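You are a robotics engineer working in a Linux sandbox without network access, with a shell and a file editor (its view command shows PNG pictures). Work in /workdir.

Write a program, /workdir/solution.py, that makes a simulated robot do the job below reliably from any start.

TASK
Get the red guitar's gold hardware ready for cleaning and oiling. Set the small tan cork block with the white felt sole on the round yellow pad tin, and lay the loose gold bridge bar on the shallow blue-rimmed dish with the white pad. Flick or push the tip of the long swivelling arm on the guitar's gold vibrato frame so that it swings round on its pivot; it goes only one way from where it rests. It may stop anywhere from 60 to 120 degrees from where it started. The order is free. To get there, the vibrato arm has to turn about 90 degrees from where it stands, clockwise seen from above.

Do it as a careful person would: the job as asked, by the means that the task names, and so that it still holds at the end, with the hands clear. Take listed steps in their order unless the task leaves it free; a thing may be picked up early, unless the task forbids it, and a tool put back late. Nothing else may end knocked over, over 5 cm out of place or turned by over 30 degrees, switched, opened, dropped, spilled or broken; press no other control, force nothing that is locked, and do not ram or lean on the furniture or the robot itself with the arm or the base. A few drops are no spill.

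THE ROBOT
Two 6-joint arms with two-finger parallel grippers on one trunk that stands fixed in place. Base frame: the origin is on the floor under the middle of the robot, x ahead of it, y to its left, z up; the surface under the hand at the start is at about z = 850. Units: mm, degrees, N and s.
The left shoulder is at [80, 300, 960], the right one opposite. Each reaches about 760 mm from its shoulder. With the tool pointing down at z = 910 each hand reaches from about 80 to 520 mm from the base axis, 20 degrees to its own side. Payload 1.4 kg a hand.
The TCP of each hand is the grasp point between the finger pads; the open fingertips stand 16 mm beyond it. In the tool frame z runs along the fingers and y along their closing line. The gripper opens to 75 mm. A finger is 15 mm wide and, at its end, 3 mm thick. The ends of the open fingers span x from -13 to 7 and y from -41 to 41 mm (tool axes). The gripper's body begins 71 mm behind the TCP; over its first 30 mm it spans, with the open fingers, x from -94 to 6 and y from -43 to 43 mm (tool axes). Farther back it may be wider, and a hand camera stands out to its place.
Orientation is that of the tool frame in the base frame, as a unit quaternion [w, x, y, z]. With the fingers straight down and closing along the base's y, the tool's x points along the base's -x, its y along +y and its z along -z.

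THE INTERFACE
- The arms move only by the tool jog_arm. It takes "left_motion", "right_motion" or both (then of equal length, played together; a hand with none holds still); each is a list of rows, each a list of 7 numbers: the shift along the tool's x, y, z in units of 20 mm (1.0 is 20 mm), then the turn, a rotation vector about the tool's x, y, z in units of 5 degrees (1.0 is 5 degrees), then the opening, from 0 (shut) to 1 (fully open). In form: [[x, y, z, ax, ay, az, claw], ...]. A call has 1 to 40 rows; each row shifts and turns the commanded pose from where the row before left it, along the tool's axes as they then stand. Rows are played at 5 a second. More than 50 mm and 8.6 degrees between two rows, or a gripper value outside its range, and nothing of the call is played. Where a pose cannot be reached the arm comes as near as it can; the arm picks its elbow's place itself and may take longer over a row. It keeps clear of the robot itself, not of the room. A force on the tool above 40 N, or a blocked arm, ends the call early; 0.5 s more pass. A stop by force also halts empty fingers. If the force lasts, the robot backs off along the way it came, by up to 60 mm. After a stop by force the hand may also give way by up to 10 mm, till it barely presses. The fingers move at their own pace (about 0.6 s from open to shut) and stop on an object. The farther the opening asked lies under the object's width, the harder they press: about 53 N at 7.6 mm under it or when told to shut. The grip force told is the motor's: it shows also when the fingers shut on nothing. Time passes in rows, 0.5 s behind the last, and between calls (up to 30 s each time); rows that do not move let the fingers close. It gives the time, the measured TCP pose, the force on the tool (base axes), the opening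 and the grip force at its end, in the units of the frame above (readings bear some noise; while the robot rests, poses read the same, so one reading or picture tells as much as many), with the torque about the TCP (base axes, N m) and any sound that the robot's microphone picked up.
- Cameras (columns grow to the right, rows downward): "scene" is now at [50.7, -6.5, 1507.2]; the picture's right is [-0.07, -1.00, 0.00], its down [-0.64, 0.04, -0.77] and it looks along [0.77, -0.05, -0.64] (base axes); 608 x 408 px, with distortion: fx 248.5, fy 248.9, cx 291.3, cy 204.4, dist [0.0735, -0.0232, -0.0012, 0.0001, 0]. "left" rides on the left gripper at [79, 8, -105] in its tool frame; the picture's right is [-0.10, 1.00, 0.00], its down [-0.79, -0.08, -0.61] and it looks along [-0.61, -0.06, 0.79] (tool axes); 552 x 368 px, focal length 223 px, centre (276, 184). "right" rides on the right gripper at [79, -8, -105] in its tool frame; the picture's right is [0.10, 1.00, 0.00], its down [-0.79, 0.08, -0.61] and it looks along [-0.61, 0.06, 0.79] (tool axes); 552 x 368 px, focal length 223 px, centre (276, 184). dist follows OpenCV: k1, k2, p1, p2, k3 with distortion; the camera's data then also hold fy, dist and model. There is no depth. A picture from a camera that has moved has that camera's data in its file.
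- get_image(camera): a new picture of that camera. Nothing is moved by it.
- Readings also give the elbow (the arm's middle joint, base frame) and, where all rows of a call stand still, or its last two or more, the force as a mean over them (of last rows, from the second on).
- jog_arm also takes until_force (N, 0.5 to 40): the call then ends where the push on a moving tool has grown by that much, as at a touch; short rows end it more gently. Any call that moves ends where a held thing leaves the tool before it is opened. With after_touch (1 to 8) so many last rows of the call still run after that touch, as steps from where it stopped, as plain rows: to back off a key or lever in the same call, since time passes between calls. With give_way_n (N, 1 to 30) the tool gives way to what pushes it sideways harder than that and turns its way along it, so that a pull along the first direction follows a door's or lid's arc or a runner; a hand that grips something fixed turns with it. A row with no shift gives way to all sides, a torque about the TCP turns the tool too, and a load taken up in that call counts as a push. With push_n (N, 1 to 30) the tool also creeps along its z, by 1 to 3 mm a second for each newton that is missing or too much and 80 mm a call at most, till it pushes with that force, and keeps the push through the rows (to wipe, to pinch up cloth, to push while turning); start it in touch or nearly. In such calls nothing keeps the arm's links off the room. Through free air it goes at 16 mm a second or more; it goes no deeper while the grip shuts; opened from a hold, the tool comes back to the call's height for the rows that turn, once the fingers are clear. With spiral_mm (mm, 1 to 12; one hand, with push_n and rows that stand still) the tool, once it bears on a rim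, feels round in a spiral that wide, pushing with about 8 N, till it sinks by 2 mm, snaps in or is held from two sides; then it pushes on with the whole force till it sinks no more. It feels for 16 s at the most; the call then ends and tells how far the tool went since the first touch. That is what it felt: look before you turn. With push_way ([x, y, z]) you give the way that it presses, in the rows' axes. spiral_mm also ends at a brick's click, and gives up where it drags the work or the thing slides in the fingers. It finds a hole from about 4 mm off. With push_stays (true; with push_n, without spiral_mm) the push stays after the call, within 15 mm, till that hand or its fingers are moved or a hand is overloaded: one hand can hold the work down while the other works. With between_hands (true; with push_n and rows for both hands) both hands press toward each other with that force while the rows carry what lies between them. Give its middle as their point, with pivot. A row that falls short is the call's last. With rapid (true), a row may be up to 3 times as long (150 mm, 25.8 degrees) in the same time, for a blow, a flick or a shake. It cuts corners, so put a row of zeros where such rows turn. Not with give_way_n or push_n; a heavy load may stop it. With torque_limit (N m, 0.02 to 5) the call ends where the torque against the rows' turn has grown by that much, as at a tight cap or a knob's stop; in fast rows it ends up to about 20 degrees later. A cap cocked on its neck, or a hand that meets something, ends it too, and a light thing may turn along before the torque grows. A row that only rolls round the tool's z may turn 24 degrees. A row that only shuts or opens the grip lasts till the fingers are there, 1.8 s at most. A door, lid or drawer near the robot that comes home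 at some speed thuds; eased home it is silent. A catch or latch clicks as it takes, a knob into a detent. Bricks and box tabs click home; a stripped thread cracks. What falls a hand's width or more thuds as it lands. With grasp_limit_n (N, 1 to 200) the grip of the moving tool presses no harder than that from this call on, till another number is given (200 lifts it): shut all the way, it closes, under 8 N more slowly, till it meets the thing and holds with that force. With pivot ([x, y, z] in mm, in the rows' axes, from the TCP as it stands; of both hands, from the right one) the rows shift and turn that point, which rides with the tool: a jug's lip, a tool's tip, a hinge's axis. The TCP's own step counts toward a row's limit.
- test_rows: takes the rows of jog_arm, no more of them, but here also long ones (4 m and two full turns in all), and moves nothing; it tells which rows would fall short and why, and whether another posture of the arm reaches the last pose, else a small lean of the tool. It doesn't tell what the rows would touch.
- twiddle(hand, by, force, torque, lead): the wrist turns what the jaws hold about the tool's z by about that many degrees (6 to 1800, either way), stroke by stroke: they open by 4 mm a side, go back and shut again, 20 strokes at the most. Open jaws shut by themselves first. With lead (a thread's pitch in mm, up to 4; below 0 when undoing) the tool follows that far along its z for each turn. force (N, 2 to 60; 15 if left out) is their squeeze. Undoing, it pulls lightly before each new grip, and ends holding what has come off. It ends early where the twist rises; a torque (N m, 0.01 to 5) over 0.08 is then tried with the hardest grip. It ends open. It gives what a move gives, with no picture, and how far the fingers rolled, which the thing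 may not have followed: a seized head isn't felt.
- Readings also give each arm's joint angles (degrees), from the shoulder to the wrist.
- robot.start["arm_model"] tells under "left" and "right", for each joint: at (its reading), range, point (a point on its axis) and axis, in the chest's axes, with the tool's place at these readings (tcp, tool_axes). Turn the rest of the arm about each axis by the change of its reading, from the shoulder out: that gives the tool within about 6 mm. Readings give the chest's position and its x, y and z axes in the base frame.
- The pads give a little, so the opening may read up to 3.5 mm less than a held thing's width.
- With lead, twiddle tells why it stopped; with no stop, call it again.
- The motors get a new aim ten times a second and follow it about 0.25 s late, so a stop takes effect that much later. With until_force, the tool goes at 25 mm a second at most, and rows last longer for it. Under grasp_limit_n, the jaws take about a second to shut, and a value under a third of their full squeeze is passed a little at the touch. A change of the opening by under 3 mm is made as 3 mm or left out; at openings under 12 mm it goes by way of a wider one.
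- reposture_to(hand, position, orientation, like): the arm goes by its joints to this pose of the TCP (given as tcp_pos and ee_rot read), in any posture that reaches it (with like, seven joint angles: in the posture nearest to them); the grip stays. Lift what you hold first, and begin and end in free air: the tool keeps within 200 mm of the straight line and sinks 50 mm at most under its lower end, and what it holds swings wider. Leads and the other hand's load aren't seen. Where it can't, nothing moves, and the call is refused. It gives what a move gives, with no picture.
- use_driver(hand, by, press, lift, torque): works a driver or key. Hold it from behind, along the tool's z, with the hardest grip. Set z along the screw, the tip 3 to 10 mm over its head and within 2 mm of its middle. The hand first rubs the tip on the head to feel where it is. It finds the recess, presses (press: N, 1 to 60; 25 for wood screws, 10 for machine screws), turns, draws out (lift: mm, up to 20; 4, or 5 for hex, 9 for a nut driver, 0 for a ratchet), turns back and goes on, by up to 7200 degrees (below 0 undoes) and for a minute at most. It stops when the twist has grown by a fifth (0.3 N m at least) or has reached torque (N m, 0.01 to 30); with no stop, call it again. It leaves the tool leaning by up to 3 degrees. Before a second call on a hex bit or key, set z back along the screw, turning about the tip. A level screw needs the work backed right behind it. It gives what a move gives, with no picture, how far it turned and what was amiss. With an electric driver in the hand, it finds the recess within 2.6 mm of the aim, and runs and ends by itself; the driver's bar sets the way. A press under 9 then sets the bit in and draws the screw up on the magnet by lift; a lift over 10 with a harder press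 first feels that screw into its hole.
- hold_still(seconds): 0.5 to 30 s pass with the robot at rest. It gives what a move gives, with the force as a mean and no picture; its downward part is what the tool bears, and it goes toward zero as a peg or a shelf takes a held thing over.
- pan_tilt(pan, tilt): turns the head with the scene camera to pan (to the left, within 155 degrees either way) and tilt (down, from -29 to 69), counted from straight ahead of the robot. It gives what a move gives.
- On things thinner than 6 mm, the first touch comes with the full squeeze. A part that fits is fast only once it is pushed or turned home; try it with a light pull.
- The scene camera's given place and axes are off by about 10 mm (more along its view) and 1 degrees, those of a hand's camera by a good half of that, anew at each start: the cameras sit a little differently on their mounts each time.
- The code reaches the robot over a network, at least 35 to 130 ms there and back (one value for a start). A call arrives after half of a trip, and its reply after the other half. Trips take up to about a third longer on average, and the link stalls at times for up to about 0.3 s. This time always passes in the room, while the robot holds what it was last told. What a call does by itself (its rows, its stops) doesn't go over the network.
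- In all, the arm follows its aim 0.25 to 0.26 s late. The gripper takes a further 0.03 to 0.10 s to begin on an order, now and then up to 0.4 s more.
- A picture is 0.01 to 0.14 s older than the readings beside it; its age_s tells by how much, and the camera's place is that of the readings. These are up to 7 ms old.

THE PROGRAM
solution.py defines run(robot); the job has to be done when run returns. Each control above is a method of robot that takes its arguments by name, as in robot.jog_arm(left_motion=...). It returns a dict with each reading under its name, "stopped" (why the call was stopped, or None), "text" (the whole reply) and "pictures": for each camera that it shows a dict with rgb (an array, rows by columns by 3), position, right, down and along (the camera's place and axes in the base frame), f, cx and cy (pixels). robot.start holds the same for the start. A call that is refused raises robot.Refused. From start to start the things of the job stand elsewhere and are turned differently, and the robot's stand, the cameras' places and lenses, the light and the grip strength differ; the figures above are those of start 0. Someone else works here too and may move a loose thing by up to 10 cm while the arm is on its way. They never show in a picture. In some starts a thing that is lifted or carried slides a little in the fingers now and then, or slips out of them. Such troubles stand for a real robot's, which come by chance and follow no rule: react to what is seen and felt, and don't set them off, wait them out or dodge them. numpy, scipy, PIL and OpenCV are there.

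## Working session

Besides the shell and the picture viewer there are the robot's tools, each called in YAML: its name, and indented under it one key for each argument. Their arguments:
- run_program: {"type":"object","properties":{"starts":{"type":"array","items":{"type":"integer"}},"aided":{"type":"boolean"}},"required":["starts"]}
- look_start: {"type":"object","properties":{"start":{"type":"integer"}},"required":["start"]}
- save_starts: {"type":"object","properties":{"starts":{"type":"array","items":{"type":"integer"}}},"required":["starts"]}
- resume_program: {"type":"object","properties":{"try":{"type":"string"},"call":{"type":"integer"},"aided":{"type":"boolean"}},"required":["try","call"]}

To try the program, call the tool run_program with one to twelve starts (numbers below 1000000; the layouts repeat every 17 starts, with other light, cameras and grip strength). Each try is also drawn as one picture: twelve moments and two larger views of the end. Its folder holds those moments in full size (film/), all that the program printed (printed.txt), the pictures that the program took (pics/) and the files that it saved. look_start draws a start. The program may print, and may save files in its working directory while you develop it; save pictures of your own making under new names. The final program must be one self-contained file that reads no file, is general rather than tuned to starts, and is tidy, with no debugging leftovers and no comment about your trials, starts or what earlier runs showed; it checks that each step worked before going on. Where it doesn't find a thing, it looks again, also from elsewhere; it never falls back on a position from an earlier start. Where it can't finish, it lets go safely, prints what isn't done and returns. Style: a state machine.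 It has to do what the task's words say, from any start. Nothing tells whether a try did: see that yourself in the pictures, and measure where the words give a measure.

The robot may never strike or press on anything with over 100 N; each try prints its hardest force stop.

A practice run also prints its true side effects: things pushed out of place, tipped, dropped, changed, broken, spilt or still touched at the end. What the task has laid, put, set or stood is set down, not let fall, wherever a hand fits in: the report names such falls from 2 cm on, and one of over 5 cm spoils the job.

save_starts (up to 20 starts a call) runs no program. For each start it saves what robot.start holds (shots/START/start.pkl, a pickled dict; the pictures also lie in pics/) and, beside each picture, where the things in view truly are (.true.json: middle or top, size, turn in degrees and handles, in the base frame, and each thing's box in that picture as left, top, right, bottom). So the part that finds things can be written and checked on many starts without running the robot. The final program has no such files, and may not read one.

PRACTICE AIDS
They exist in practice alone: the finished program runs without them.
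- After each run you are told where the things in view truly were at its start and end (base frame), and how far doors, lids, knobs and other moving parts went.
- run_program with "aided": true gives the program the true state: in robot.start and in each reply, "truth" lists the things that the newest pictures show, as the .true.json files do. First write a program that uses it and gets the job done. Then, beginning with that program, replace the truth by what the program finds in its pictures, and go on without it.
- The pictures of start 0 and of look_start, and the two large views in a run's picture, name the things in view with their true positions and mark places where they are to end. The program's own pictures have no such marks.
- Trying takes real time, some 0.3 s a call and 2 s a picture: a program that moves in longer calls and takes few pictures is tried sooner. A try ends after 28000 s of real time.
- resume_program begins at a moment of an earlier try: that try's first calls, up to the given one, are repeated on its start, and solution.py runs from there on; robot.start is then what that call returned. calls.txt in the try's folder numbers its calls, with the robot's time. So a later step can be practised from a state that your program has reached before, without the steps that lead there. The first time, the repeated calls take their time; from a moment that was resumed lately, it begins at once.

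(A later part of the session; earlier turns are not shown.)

run_program:
  starts: [1020,1021,1022,1023,1024,1025,1026,1027,1028]

```text
start 1020: the program ran to its end; ended at 194 s after 138 calls; force stops 0; side effects: none; picture: runs/019_start1020/film.png
truly, at the start (base frame, mm): felt polishing block middle [494.0, -92.0, 864.0], turned 25.0 degrees; oil pad tin middle [479.0, -271.0, 856.0], turned -111.0 degrees; gold guitar bridge middle [462.0, -25.0, 857.0], turned 20.0 degrees; alcohol pad dish middle [476.0, 188.0, 856.0], turned -147.0 degrees; vibrato arm middle [813.0, -21.0, 942.0], turned to 0.0 degrees (shut 0.0, open 130.0); guitar pick middle [448.0, -450.0, 851.0], turned -90.0 degrees; guitar pick middle [596.0, -321.0, 851.0], turned 40.0 degrees; gold control knob middle [400.0, -70.0, 857.0], turned -90.0 degrees; gold control knob middle [635.0, 280.0, 857.0], turned -90.0 degrees; gold control knob middle [598.0, 172.0, 857.0], turned -90.0 degrees; gold control knob middle [620.0, 210.0, 857.0], turned -90.0 degrees; soldering block middle [620.0, -485.0, 859.0], turned -90.0 degrees; guitar pick middle [692.0, -379.0, 853.0], turned 110.0 degrees; guitar pick middle [750.0, -397.0, 853.0], turned -15.0 degrees; tone link middle [747.0, 148.0, 905.0]; neck tone pot middle [762.0, 177.0, 914.0], turned -118.0 degrees
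truly, at the end (base frame, mm): felt polishing block middle [476.0, -272.0, 875.0], turned 1.0 degrees; oil pad tin middle [479.0, -271.0, 856.0], turned -111.0 degrees; gold guitar bridge middle [472.0, 189.0, 868.0], turned 45.0 degrees; alcohol pad dish middle [476.0, 188.0, 856.0], turned -147.0 degrees; vibrato arm middle [824.0, 45.0, 942.0], turned to 83.7 degrees (shut 0.0, open 130.0); guitar pick middle [448.0, -450.0, 851.0], turned -90.0 degrees; felt oil dauber middle [610.0, 430.0, 877.0], turned -55.0 degrees; guitar pick middle [596.0, -321.0, 851.0], turned 40.0 degrees; soldering block middle [620.0, -485.0, 859.0], turned -90.0 degrees; gold control knob middle [635.0, 280.0, 857.0], turned -90.0 degrees; gold control knob middle [400.0, -70.0, 857.0], turned -90.0 degrees; gold control knob middle [620.0, 210.0, 857.0], turned -90.0 degrees; guitar pick middle [692.0, -379.0, 853.0], turned 110.0 degrees; gold control knob middle [598.0, 172.0, 857.0], turned -90.0 degrees; brass wool tip cleaner middle [650.0, -670.0, 863.0], turned -90.0 degrees; guitar pick middle [750.0, -397.0, 853.0], turned -15.0 degrees
truly, parts that move: vibrato arm turns from 0 (shut) to 130 (open) degrees: 0 at the start, 0 to 83.7 on the way, 83.7 at the end; meter key slides from 0 (shut) to 2 (open) mm: -0 at the start, -0 to -0 on the way, -0 at the end; neck tone pot shaft turns from 0 (shut) to 300 (open) degrees: 95 at the start, 95 to 95 on the way, 95 at the end; bridge tone pot shaft turns from 0 (shut) to 300 (open) degrees: 205 at the start, 205 to 205 on the way, 205 at the end; vibrato rocker turns from -2 (shut) to 12 (open) degrees: -0 at the start, -0.3 to 0.2 on the way, 0.2 at the end; bridge volume pot shaft turns from 0 (shut) to 300 (open) degrees: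 260 at the start, 260 to 260 on the way, 260 at the end

start 1021: the program ran to its end; ended at 180 s after 131 calls; force stops 0; side effects: none; picture: runs/019_start1021/film.png
truly, at the start (base frame, mm): felt polishing block middle [421.0, -51.0, 864.0], turned -72.0 degrees; oil pad tin middle [501.0, -198.0, 856.0], turned 3.0 degrees; gold guitar bridge middle [508.0, 7.0, 857.0], turned -17.0 degrees; alcohol pad dish middle [447.0, 292.0, 856.0], turned 114.0 degrees; vibrato arm middle [813.0, 79.0, 942.0], turned to 0.0 degrees (shut 0.0, open 130.0); guitar pick middle [448.0, -350.0, 851.0], turned -90.0 degrees; gold control knob middle [598.0, 272.0, 857.0], turned -90.0 degrees; guitar pick middle [596.0, -221.0, 851.0], turned 40.0 degrees; gold control knob middle [620.0, 310.0, 857.0], turned -90.0 degrees; soldering block middle [620.0, -385.0, 859.0], turned -90.0 degrees; gold control knob middle [635.0, 380.0, 857.0], turned -90.0 degrees; gold control knob middle [400.0, 30.0, 857.0], turned -90.0 degrees; guitar pick middle [692.0, -279.0, 853.0], turned 110.0 degrees; felt oil dauber middle [610.0, 530.0, 877.0], turned -55.0 degrees; tone link middle [747.0, 248.0, 905.0]; guitar pick middle [750.0, -297.0, 853.0], turned -15.0 degrees
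truly, at the end (base frame, mm): felt polishing block middle [499.0, -195.0, 875.0], turned -90.0 degrees; oil pad tin middle [501.0, -198.0, 856.0], turned 3.0 degrees; gold guitar bridge middle [446.0, 294.0, 868.0], turned 16.0 degrees; alcohol pad dish middle [447.0, 292.0, 856.0], turned 114.0 degrees; vibrato arm middle [823.0, 144.0, 942.0], turned to 82.9 degrees (shut 0.0, open 130.0); guitar pick middle [448.0, -350.0, 851.0], turned -90.0 degrees; soldering block middle [620.0, -385.0, 859.0], turned -90.0 degrees; felt oil dauber middle [610.0, 530.0, 877.0], turned -55.0 degrees; gold control knob middle [598.0, 272.0, 857.0], turned -90.0 degrees; gold control knob middle [635.0, 380.0, 857.0], turned -90.0 degrees; gold control knob middle [620.0, 310.0, 857.0], turned -90.0 degrees; guitar pick middle [596.0, -221.0, 851.0], turned 40.0 degrees; brass wool tip cleaner middle [650.0, -570.0, 863.0], turned -90.0 degrees; guitar pick middle [692.0, -279.0, 853.0], turned 110.0 degrees; gold control knob middle [400.0, 30.0, 857.0], turned -90.0 degrees; soldering iron middle [719.0, -470.0, 898.0], turned 180.0 degrees
truly, parts that move: vibrato arm turns from 0 (shut) to 130 (open) degrees: 0 at the start, 0 to 82.9 on the way, 82.9 at the end; bridge tone pot shaft turns from 0 (shut) to 300 (open) degrees: 205 at the start, 205 to 205 on the way, 205 at the end; bridge volume pot shaft turns from 0 (shut) to 300 (open) degrees: 260 at the start, 260 to 260 on the way, 260 at the end; vibrato rocker turns from -2 (shut) to 12 (open) degrees: -0 at the start, -0.2 to 0.6 on the way, 0.2 at the end

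start 1022: the program ran to its end; ended at 206 s after 151 calls; force stops 0; side effects: none; picture: runs/019_start1022/film.png
truly, at the start (base frame, mm): felt polishing block middle [454.0, -133.0, 864.0], turned 45.0 degrees; oil pad tin middle [531.0, -282.0, 856.0], turned 25.0 degrees; gold guitar bridge middle [463.0, -35.0, 857.0], turned -37.0 degrees; alcohol pad dish middle [453.0, 232.0, 856.0], turned -94.0 degrees; vibrato arm middle [813.0, -21.0, 942.0], turned to 0.0 degrees (shut 0.0, open 130.0); guitar pick middle [448.0, -450.0, 851.0], turned -90.0 degrees; guitar pick middle [596.0, -321.0, 851.0], turned 40.0 degrees; gold control knob middle [400.0, -70.0, 857.0], turned -90.0 degrees; gold control knob middle [598.0, 172.0, 857.0], turned -90.0 degrees; gold control knob middle [635.0, 280.0, 857.0], turned -90.0 degrees; gold control knob middle [620.0, 210.0, 857.0], turned -90.0 degrees; felt oil dauber middle [610.0, 430.0, 877.0], turned -55.0 degrees; soldering block middle [620.0, -485.0, 859.0], turned -90.0 degrees; guitar pick middle [692.0, -379.0, 853.0], turned 110.0 degrees; tone link middle [747.0, 148.0, 905.0]; neck tone pot middle [762.0, 177.0, 914.0], turned -118.0 degrees
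truly, at the end (base frame, mm): felt polishing block middle [530.0, -283.0, 875.0], turned 15.0 degrees; oil pad tin middle [531.0, -282.0, 856.0], turned 25.0 degrees; gold guitar bridge middle [451.0, 231.0, 868.0], turned 15.0 degrees; alcohol pad dish middle [453.0, 232.0, 856.0], turned -94.0 degrees; vibrato arm middle [823.0, 44.0, 942.0], turned to 82.1 degrees (shut 0.0, open 130.0); guitar pick middle [448.0, -450.0, 851.0], turned -90.0 degrees; felt oil dauber middle [610.0, 430.0, 877.0], turned -55.0 degrees; guitar pick middle [596.0, -321.0, 851.0], turned 40.0 degrees; soldering block middle [620.0, -485.0, 859.0], turned -90.0 degrees; gold control knob middle [635.0, 280.0, 857.0], turned -90.0 degrees; gold control knob middle [400.0, -70.0, 857.0], turned -90.0 degrees; gold control knob middle [620.0, 210.0, 857.0], turned -90.0 degrees; guitar pick middle [692.0, -379.0, 853.0], turned 110.0 degrees; gold control knob middle [598.0, 172.0, 857.0], turned -90.0 degrees; brass wool tip cleaner middle [650.0, -670.0, 863.0], turned -90.0 degrees; guitar pick middle [750.0, -397.0, 853.0], turned -15.0 degrees
truly, parts that move: vibrato arm turns from 0 (shut) to 130 (open) degrees: 0 at the start, 0 to 82.1 on the way, 82.1 at the end; meter key slides from 0 (shut) to 2 (open) mm: -0 at the start, -0 to -0 on the way, -0 at the end; neck tone pot shaft turns from 0 (shut) to 300 (open) degrees: 95 at the start, 95 to 95 on the way, 95 at the end; bridge tone pot shaft turns from 0 (shut) to 300 (open) degrees: 205 at the start, 205 to 205 on the way, 205 at the end; vibrato rocker turns from -2 (shut) to 12 (open) degrees: -0 at the start, -0.1 to 0.4 on the way, 0.2 at the end; bridge volume pot shaft turns from 0 (shut) to 300 (open) degrees: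 260 at the start, 260 to 260 on the way, 260 at the end

start 1023: the program ran to its end; ended at 176 s after 137 calls; force stops 0; side effects: none; picture: runs/019_start1023/film.png
truly, at the start (base frame, mm): felt polishing block middle [467.0, 17.0, 864.0], turned 53.0 degrees; oil pad tin middle [507.0, -78.0, 856.0], turned 150.0 degrees; gold guitar bridge middle [528.0, 151.0, 857.0], turned -5.0 degrees; alcohol pad dish middle [411.0, 177.0, 856.0], turned 159.0 degrees; vibrato arm middle [813.0, 79.0, 942.0], turned to 0.0 degrees (shut 0.0, open 130.0); guitar pick middle [448.0, -350.0, 851.0], turned -90.0 degrees; gold control knob middle [598.0, 272.0, 857.0], turned -90.0 degrees; guitar pick middle [596.0, -221.0, 851.0], turned 40.0 degrees; gold control knob middle [620.0, 310.0, 857.0], turned -90.0 degrees; soldering block middle [620.0, -385.0, 859.0], turned -90.0 degrees; gold control knob middle [635.0, 380.0, 857.0], turned -90.0 degrees; gold control knob middle [400.0, 30.0, 857.0], turned -90.0 degrees; guitar pick middle [692.0, -279.0, 853.0], turned 110.0 degrees; felt oil dauber middle [610.0, 530.0, 877.0], turned -55.0 degrees; tone link middle [747.0, 248.0, 905.0]; guitar pick middle [750.0, -297.0, 853.0], turned -15.0 degrees
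truly, at the end (base frame, mm): felt polishing block middle [505.0, -79.0, 875.0], turned 45.0 degrees; oil pad tin middle [507.0, -78.0, 856.0], turned 150.0 degrees; gold guitar bridge middle [410.0, 176.0, 868.0], turned 0.0 degrees; alcohol pad dish middle [411.0, 177.0, 856.0], turned 159.0 degrees; vibrato arm middle [823.0, 144.0, 942.0], turned to 82.8 degrees (shut 0.0, open 130.0); guitar pick middle [448.0, -350.0, 851.0], turned -90.0 degrees; soldering block middle [620.0, -385.0, 859.0], turned -90.0 degrees; felt oil dauber middle [610.0, 530.0, 877.0], turned -55.0 degrees; gold control knob middle [598.0, 272.0, 857.0], turned -90.0 degrees; gold control knob middle [635.0, 380.0, 857.0], turned -90.0 degrees; gold control knob middle [620.0, 310.0, 857.0], turned -90.0 degrees; guitar pick middle [596.0, -221.0, 851.0], turned 40.0 degrees; brass wool tip cleaner middle [650.0, -570.0, 863.0], turned -90.0 degrees; guitar pick middle [692.0, -279.0, 853.0], turned 110.0 degrees; gold control knob middle [400.0, 30.0, 857.0], turned -90.0 degrees; soldering iron middle [719.0, -470.0, 898.0], turned 180.0 degrees
truly, parts that move: vibrato arm turns from 0 (shut) to 130 (open) degrees: 0 at the start, 0 to 82.8 on the way, 82.8 at the end; bridge tone pot shaft turns from 0 (shut) to 300 (open) degrees: 205 at the start, 205 to 205 on the way, 205 at the end; bridge volume pot shaft turns from 0 (shut) to 300 (open) degrees: 260 at the start, 260 to 260 on the way, 260 at the end; vibrato rocker turns from -2 (shut) to 12 (open) degrees: -0 at the start, -0.1 to 0.5 on the way, 0.2 at the end

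start 1024: the program ran to its end; ended at 196 s after 135 calls; force stops 0; side effects: none; picture: runs/019_start1024/film.png
truly, at the start (base frame, mm): felt polishing block middle [446.0, -44.0, 864.0], turned 104.0 degrees; oil pad tin middle [521.0, -170.0, 856.0], turned 31.0 degrees; gold guitar bridge middle [469.0, 180.0, 857.0], turned -77.0 degrees; alcohol pad dish middle [522.0, 290.0, 856.0], turned 98.0 degrees; vibrato arm middle [813.0, 179.0, 942.0], turned to 0.0 degrees (shut 0.0, open 130.0); guitar pick middle [448.0, -250.0, 851.0], turned -90.0 degrees; gold control knob middle [400.0, 130.0, 857.0], turned -90.0 degrees; gold control knob middle [598.0, 372.0, 857.0], turned -90.0 degrees; soldering block middle [620.0, -285.0, 859.0], turned -90.0 degrees; gold control knob middle [620.0, 410.0, 857.0], turned -90.0 degrees; guitar pick middle [596.0, -121.0, 851.0], turned 40.0 degrees; guitar pick middle [692.0, -179.0, 853.0], turned 110.0 degrees; tone link middle [747.0, 348.0, 905.0]; soldering iron middle [719.0, -370.0, 898.0], turned 180.0 degrees; iron stand middle [745.0, -370.0, 878.0], turned -90.0 degrees; copper earth claw middle [595.0, -605.0, 854.0], turned -65.0 degrees
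truly, at the end (base frame, mm): felt polishing block middle [524.0, -170.0, 875.0], turned 89.0 degrees; oil pad tin middle [521.0, -170.0, 856.0], turned 31.0 degrees; gold guitar bridge middle [525.0, 290.0, 868.0], turned -45.0 degrees; alcohol pad dish middle [522.0, 290.0, 856.0], turned 98.0 degrees; vibrato arm middle [824.0, 245.0, 942.0], turned to 84.7 degrees (shut 0.0, open 130.0); guitar pick middle [448.0, -250.0, 851.0], turned -90.0 degrees; gold control knob middle [598.0, 372.0, 857.0], turned -90.0 degrees; gold control knob middle [620.0, 410.0, 857.0], turned -90.0 degrees; gold control knob middle [400.0, 130.0, 857.0], turned -90.0 degrees; gold control knob middle [635.0, 480.0, 857.0], turned -90.0 degrees; soldering block middle [620.0, -285.0, 859.0], turned -90.0 degrees; brass wool tip cleaner middle [650.0, -470.0, 863.0], turned -90.0 degrees; copper earth claw middle [595.0, -605.0, 854.0], turned -65.0 degrees; felt oil dauber middle [610.0, 630.0, 877.0], turned -55.0 degrees; copper earth claw middle [655.0, -600.0, 854.0], turned 70.0 degrees; copper earth claw middle [625.0, -660.0, 854.0], turned -140.0 degrees
truly, parts that move: vibrato arm turns from 0 (shut) to 130 (open) degrees: 0 at the start, 0 to 84.7 on the way, 84.7 at the end; vibrato rocker turns from -2 (shut) to 12 (open) degrees: -0 at the start, -0.4 to 0.5 on the way, 0.2 at the end; bridge volume pot shaft turns from 0 (shut) to 300 (open) degrees: 260 at the start, 260 to 260 on the way, 260 at the end; bridge tone pot shaft turns from 0 (shut) to 300 (open) degrees: 205 at the start, 205 to 205 on the way, 205 at the end

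start 1025: the program ran to its end; ended at 194 s after 138 calls; force stops 0; side effects: none; picture: runs/019_start1025/film.png
truly, at the start (base frame, mm): felt polishing block middle [531.0, -282.0, 864.0], turned 121.0 degrees; oil pad tin middle [381.0, -215.0, 856.0], turned 147.0 degrees; gold guitar bridge middle [498.0, 28.0, 857.0], turned -170.0 degrees; alcohol pad dish middle [377.0, 145.0, 856.0], turned 8.0 degrees; vibrato arm middle [813.0, -21.0, 942.0], turned to 0.0 degrees (shut 0.0, open 130.0); guitar pick middle [448.0, -450.0, 851.0], turned -90.0 degrees; gold control knob middle [598.0, 172.0, 857.0], turned -90.0 degrees; gold control knob middle [635.0, 280.0, 857.0], turned -90.0 degrees; gold control knob middle [620.0, 210.0, 857.0], turned -90.0 degrees; soldering block middle [620.0, -485.0, 859.0], turned -90.0 degrees; brass wool tip cleaner middle [650.0, -670.0, 863.0], turned -90.0 degrees; guitar pick middle [596.0, -321.0, 851.0], turned 40.0 degrees; gold control knob middle [400.0, -70.0, 857.0], turned -90.0 degrees; tone link middle [747.0, 148.0, 905.0]; neck tone pot middle [762.0, 177.0, 914.0], turned -118.0 degrees; gauss meter middle [774.0, 515.0, 863.0], turned -78.0 degrees
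truly, at the end (base frame, mm): felt polishing block middle [379.0, -215.0, 875.0], turned 135.0 degrees; oil pad tin middle [381.0, -215.0, 856.0], turned 147.0 degrees; gold guitar bridge middle [375.0, 147.0, 868.0], turned -165.0 degrees; alcohol pad dish middle [377.0, 145.0, 856.0], turned 8.0 degrees; vibrato arm middle [822.0, 44.0, 942.0], turned to 81.7 degrees (shut 0.0, open 130.0); guitar pick middle [448.0, -450.0, 851.0], turned -90.0 degrees; felt oil dauber middle [610.0, 430.0, 877.0], turned -55.0 degrees; guitar pick middle [596.0, -321.0, 851.0], turned 40.0 degrees; soldering block middle [620.0, -485.0, 859.0], turned -90.0 degrees; gold control knob middle [635.0, 280.0, 857.0], turned -90.0 degrees; gold control knob middle [620.0, 210.0, 857.0], turned -90.0 degrees; gold control knob middle [400.0, -70.0, 857.0], turned -90.0 degrees; gold control knob middle [598.0, 172.0, 857.0], turned -90.0 degrees; guitar pick middle [692.0, -379.0, 853.0], turned 110.0 degrees; brass wool tip cleaner middle [650.0, -670.0, 863.0], turned -90.0 degrees; gauss meter middle [774.0, 515.0, 863.0], turned -78.0 degrees
truly, parts that move: vibrato arm turns from 0 (shut) to 130 (open) degrees: 0 at the start, 0 to 81.7 on the way, 81.7 at the end; neck tone pot shaft turns from 0 (shut) to 300 (open) degrees: 95 at the start, 95 to 95 on the way, 95 at the end; bridge tone pot shaft turns from 0 (shut) to 300 (open) degrees: 205 at the start, 205 to 205 on the way, 205 at the end; vibrato rocker turns from -2 (shut) to 12 (open) degrees: -0 at the start, -0.3 to 0.3 on the way, 0.2 at the end; bridge volume pot shaft turns from 0 (shut) to 300 (open) degrees: 260 at the start, 260 to 260 on the way, 260 at the end

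start 1026: the program ran to its end; ended at 189 s after 137 calls; force stops 0; side effects: none; picture: runs/019_start1026/film.png
truly, at the start (base frame, mm): felt polishing block middle [524.0, -245.0, 864.0], turned -139.0 degrees; oil pad tin middle [463.0, -385.0, 856.0], turned -152.0 degrees; gold guitar bridge middle [435.0, 26.0, 857.0], turned -121.0 degrees; alcohol pad dish middle [473.0, 212.0, 856.0], turned 31.0 degrees; vibrato arm middle [813.0, -21.0, 942.0], turned to 0.0 degrees (shut 0.0, open 130.0); guitar pick middle [448.0, -450.0, 851.0], turned -90.0 degrees; guitar pick middle [596.0, -321.0, 851.0], turned 40.0 degrees; gold control knob middle [400.0, -70.0, 857.0], turned -90.0 degrees; gold control knob middle [598.0, 172.0, 857.0], turned -90.0 degrees; gold control knob middle [635.0, 280.0, 857.0], turned -90.0 degrees; gold control knob middle [620.0, 210.0, 857.0], turned -90.0 degrees; felt oil dauber middle [610.0, 430.0, 877.0], turned -55.0 degrees; soldering block middle [620.0, -485.0, 859.0], turned -90.0 degrees; guitar pick middle [692.0, -379.0, 853.0], turned 110.0 degrees; tone link middle [747.0, 148.0, 905.0]; neck tone pot middle [762.0, 177.0, 914.0], turned -118.0 degrees
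truly, at the end (base frame, mm): felt polishing block middle [465.0, -385.0, 875.0], turned -150.0 degrees; oil pad tin middle [463.0, -385.0, 856.0], turned -152.0 degrees; gold guitar bridge middle [475.0, 211.0, 868.0], turned -90.0 degrees; alcohol pad dish middle [473.0, 212.0, 856.0], turned 31.0 degrees; vibrato arm middle [822.0, 43.0, 942.0], turned to 80.5 degrees (shut 0.0, open 130.0); guitar pick middle [448.0, -450.0, 851.0], turned -90.0 degrees; felt oil dauber middle [610.0, 430.0, 877.0], turned -55.0 degrees; guitar pick middle [596.0, -321.0, 851.0], turned 40.0 degrees; soldering block middle [620.0, -485.0, 859.0], turned -90.0 degrees; gold control knob middle [635.0, 280.0, 857.0], turned -90.0 degrees; gold control knob middle [400.0, -70.0, 857.0], turned -90.0 degrees; gold control knob middle [620.0, 210.0, 857.0], turned -90.0 degrees; guitar pick middle [692.0, -379.0, 853.0], turned 110.0 degrees; gold control knob middle [598.0, 172.0, 857.0], turned -90.0 degrees; brass wool tip cleaner middle [650.0, -670.0, 863.0], turned -90.0 degrees; meter key middle [742.0, 508.0, 875.0], slid to -0.0 (shut 0.0, open 2.0)
truly, parts that move: vibrato arm turns from 0 (shut) to 130 (open) degrees: 0 at the start, 0 to 80.5 on the way, 80.5 at the end; meter key slides from 0 (shut) to 2 (open) mm: -0 at the start, -0 to -0 on the way, -0 at the end; neck tone pot shaft turns from 0 (shut) to 300 (open) degrees: 95 at the start, 95 to 95 on the way, 95 at the end; bridge tone pot shaft turns from 0 (shut) to 300 (open) degrees: 205 at the start, 205 to 205 on the way, 205 at the end; vibrato rocker turns from -2 (shut) to 12 (open) degrees: -0 at the start, -0.4 to 0.2 on the way, 0.2 at the end; bridge volume pot shaft turns from 0 (shut) to 300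 (open) degrees: 260 at the start, 260 to 260 on the way, 260 at the end

start 1027: the program ran to its end; ended at 209 s after 143 calls; force stops 0; side effects: none; picture: runs/019_start1027/film.png
truly, at the start (base frame, mm): felt polishing block middle [410.0, -169.0, 864.0], turned -109.0 degrees; oil pad tin middle [526.0, -173.0, 856.0], turned 56.0 degrees; gold guitar bridge middle [541.0, -16.0, 857.0], turned -121.0 degrees; alcohol pad dish middle [443.0, 230.0, 856.0], turned -61.0 degrees; vibrato arm middle [813.0, -21.0, 942.0], turned to 0.0 degrees (shut 0.0, open 130.0); guitar pick middle [448.0, -450.0, 851.0], turned -90.0 degrees; guitar pick middle [596.0, -321.0, 851.0], turned 40.0 degrees; gold control knob middle [400.0, -70.0, 857.0], turned -90.0 degrees; gold control knob middle [598.0, 172.0, 857.0], turned -90.0 degrees; gold control knob middle [635.0, 280.0, 857.0], turned -90.0 degrees; gold control knob middle [620.0, 210.0, 857.0], turned -90.0 degrees; soldering block middle [620.0, -485.0, 859.0], turned -90.0 degrees; tone link middle [747.0, 148.0, 905.0]; neck tone pot middle [762.0, 177.0, 914.0], turned -118.0 degrees; meter key middle [742.0, 508.0, 875.0], slid to -0.0 (shut 0.0, open 2.0); gauss meter middle [774.0, 515.0, 863.0], turned -78.0 degrees
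truly, at the end (base frame, mm): felt polishing block middle [525.0, -175.0, 875.0], turned -150.0 degrees; oil pad tin middle [526.0, -173.0, 856.0], turned 56.0 degrees; gold guitar bridge middle [445.0, 231.0, 868.0], turned -105.0 degrees; alcohol pad dish middle [443.0, 230.0, 856.0], turned -61.0 degrees; vibrato arm middle [818.0, 40.0, 942.0], turned to 75.5 degrees (shut 0.0, open 130.0); guitar pick middle [448.0, -450.0, 851.0], turned -90.0 degrees; felt oil dauber middle [610.0, 430.0, 877.0], turned -55.0 degrees; guitar pick middle [596.0, -321.0, 851.0], turned 40.0 degrees; soldering block middle [620.0, -485.0, 859.0], turned -90.0 degrees; gold control knob middle [635.0, 280.0, 857.0], turned -90.0 degrees; gold control knob middle [400.0, -70.0, 857.0], turned -90.0 degrees; gold control knob middle [620.0, 210.0, 857.0], turned -90.0 degrees; guitar pick middle [692.0, -379.0, 853.0], turned 110.0 degrees; gold control knob middle [598.0, 172.0, 857.0], turned -90.0 degrees; brass wool tip cleaner middle [650.0, -670.0, 863.0], turned -90.0 degrees; guitar pick middle [750.0, -397.0, 853.0], turned -15.0 degrees
truly, parts that move: vibrato arm turns from 0 (shut) to 130 (open) degrees: 0 at the start, 0 to 80.5 on the way, 75.5 at the end; meter key slides from 0 (shut) to 2 (open) mm: -0 at the start, -0 to -0 on the way, -0 at the end; neck tone pot shaft turns from 0 (shut) to 300 (open) degrees: 95 at the start, 95 to 95 on the way, 95 at the end; bridge tone pot shaft turns from 0 (shut) to 300 (open) degrees: 205 at the start, 205 to 205 on the way, 205 at the end; vibrato rocker turns from -2 (shut) to 12 (open) degrees: -0 at the start, -0.2 to 0.3 on the way, 0.2 at the end; bridge volume pot shaft turns from 0 (shut) to 300 (open) degrees: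 260 at the start, 260 to 260 on the way, 260 at the end

start 1028: the program ran to its end; ended at 173 s after 129 calls; force stops 0; side effects: none; picture: runs/019_start1028/film.png
truly, at the start (base frame, mm): felt polishing block middle [555.0, -63.0, 864.0], turned 56.0 degrees; oil pad tin middle [388.0, -67.0, 856.0], turned -96.0 degrees; gold guitar bridge middle [416.0, 175.0, 857.0], turned -178.0 degrees; alcohol pad dish middle [438.0, 312.0, 856.0], turned 82.0 degrees; vibrato arm middle [813.0, 179.0, 942.0], turned to 0.0 degrees (shut 0.0, open 130.0); guitar pick middle [448.0, -250.0, 851.0], turned -90.0 degrees; gold control knob middle [400.0, 130.0, 857.0], turned -90.0 degrees; gold control knob middle [598.0, 372.0, 857.0], turned -90.0 degrees; soldering block middle [620.0, -285.0, 859.0], turned -90.0 degrees; guitar pick middle [596.0, -121.0, 851.0], turned 40.0 degrees; guitar pick middle [692.0, -179.0, 853.0], turned 110.0 degrees; soldering iron middle [719.0, -370.0, 898.0], turned 180.0 degrees; tone link middle [747.0, 348.0, 905.0]; iron stand middle [745.0, -370.0, 878.0], turned -90.0 degrees; copper earth claw middle [595.0, -605.0, 854.0], turned -65.0 degrees; guitar pick middle [750.0, -197.0, 853.0], turned -15.0 degrees
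truly, at the end (base frame, mm): felt polishing block middle [390.0, -63.0, 875.0], turned 60.0 degrees; oil pad tin middle [388.0, -67.0, 856.0], turned -96.0 degrees; gold guitar bridge middle [432.0, 304.0, 868.0], turned -148.0 degrees; alcohol pad dish middle [438.0, 312.0, 856.0], turned 83.0 degrees; vibrato arm middle [825.0, 246.0, 942.0], turned to 85.4 degrees (shut 0.0, open 130.0); guitar pick middle [448.0, -250.0, 851.0], turned -90.0 degrees; gold control knob middle [598.0, 372.0, 857.0], turned -90.0 degrees; gold control knob middle [620.0, 410.0, 857.0], turned -90.0 degrees; gold control knob middle [400.0, 130.0, 857.0], turned -90.0 degrees; gold control knob middle [635.0, 480.0, 857.0], turned -90.0 degrees; soldering block middle [620.0, -285.0, 859.0], turned -90.0 degrees; brass wool tip cleaner middle [650.0, -470.0, 863.0], turned -90.0 degrees; copper earth claw middle [595.0, -605.0, 854.0], turned -65.0 degrees; felt oil dauber middle [610.0, 630.0, 877.0], turned -55.0 degrees; copper earth claw middle [655.0, -600.0, 854.0], turned 70.0 degrees; copper earth claw middle [625.0, -660.0, 854.0], turned -140.0 degrees
truly, parts that move: vibrato arm turns from 0 (shut) to 130 (open) degrees: 0 at the start, 0 to 85.4 on the way, 85.4 at the end; vibrato rocker turns from -2 (shut) to 12 (open) degrees: -0 at the start, -0.1 to 0.6 on the way, 0.2 at the end; bridge volume pot shaft turns from 0 (shut) to 300 (open) degrees: 260 at the start, 260 to 260 on the way, 260 at the end; bridge tone pot shaft turns from 0 (shut) to 300 (open) degrees: 205 at the start, 205 to 205 on the way, 205 at the end; neck tone pot shaft turns from 0 (shut) to 300 (open) degrees: 95 at the start, 95 to 95 on the way, 95 at the end
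```

```bash
cd /workdir/runs; for d in 019_*; do echo "== $d: printed $(wc -c < $d/printed.txt) bytes; $(grep -ci -e 'left the tool' -e stopped -e refus $d/calls.txt) flagged"; done; ls 019_start1027; head -c 600 019_start1027/calls.txt; echo; sed -n 40,110p 019_start1027/calls.txt | cut -c1-170
```

```text
== 019_start1020: printed 0 bytes; 0 flagged
== 019_start1021: printed 0 bytes; 0 flagged
== 019_start1022: printed 0 bytes; 0 flagged
== 019_start1023: printed 0 bytes; 0 flagged
== 019_start1024: printed 0 bytes; 0 flagged
== 019_start1025: printed 0 bytes; 0 flagged
== 019_start1026: printed 0 bytes; 0 flagged
== 019_start1027: printed 0 bytes; 0 flagged
== 019_start1028: printed 0 bytes; 0 flagged
calls.txt
film
film.png
pics
printed.txt
solution.py
1 1.0 s jog_arm
2 1.9 s jog_arm
3 3.3 s jog_arm
4 4.7 s jog_arm
5 6.3 s jog_arm
6 6.4 s get_image
7 8.7 s jog_arm
8 8.8 s get_image
9 11.0 s jog_arm
10 11.1 s get_image
11 13.7 s jog_arm
12 13.7 s get_image
13 16.2 s jog_arm
14 16.2 s get_image
15 18.0 s jog_arm
16 18.1 s get_image
17 20.9 s jog_arm
18 20.9 s get_image
19 23.6 s jog_arm
20 25.2 s jog_arm
21 25.2 s get_image
22 27.9 s jog_arm
23 27.9 s get_image
24 30.4 s jog_arm
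25 30.4 s get_image
26 33.3 s jog_arm
27 33.4 s get_image
28 36.2 s jog_arm
29 36.3 s get_image
30 38.5 s jog_arm
31 38.5 s get_image
32 41.5 s jog_arm
33 41.6 s get_i
40 55.8 s get_image
41 57.7 s jog_arm
42 57.8 s get_image
43 65.5 s jog_arm
44 67.0 s jog_arm
45 68.2 s jog_arm
46 69.2 s jog_arm
47 70.4 s jog_arm
48 71.4 s jog_arm
49 72.4 s jog_arm
50 73.6 s jog_arm
51 74.8 s jog_arm
52 76.0 s jog_arm
53 77.2 s jog_arm
54 79.0 s jog_arm
55 79.7 s jog_arm
56 80.9 s jog_arm
57 82.1 s jog_arm
58 83.9 s jog_arm
59 85.4 s jog_arm
60 86.6 s jog_arm
61 87.8 s jog_arm
62 88.8 s jog_arm
63 90.2 s jog_arm
64 91.4 s jog_arm
65 94.2 s jog_arm
66 95.4 s jog_arm
67 95.4 s get_image
68 96.4 s jog_arm
69 96.5 s get_image
70 100.3 s jog_arm
71 101.4 s pan_tilt
72 101.5 s get_image
73 106.5 s jog_arm
74 106.6 s get_image
75 108.4 s jog_arm
76 108.5 s get_image
77 116.1 s jog_arm
78 117.5 s jog_arm
79 118.6 s jog_arm
80 120.0 s jog_arm
81 121.2 s jog_arm
82 122.6 s jog_arm
83 123.6 s jog_arm
84 124.8 s jog_arm
85 126.1 s jog_arm
86 127.5 s jog_arm
87 128.7 s jog_arm
88 129.6 s jog_arm
89 130.8 s jog_arm
90 131.8 s jog_arm
91 133.0 s jog_arm
92 134.2 s jog_arm
93 135.2 s jog_arm
94 136.6 s jog_arm
95 139.2 s jog_arm
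96 140.1 s jog_arm
97 140.2 s get_image
98 141.2 s jog_arm
99 141.2 s get_image
100 145.3 s jog_arm
101 146.4 s pan_tilt
102 146.4 s get_image
103 150.8 s jog_arm
104 150.9 s get_image
105 154.8 s jog_arm
106 158.0 s jog_arm
107 158.0 s get_image
108 164.0 s jog_arm
109 164.0 s get_image
110 165.6 s jog_arm
```

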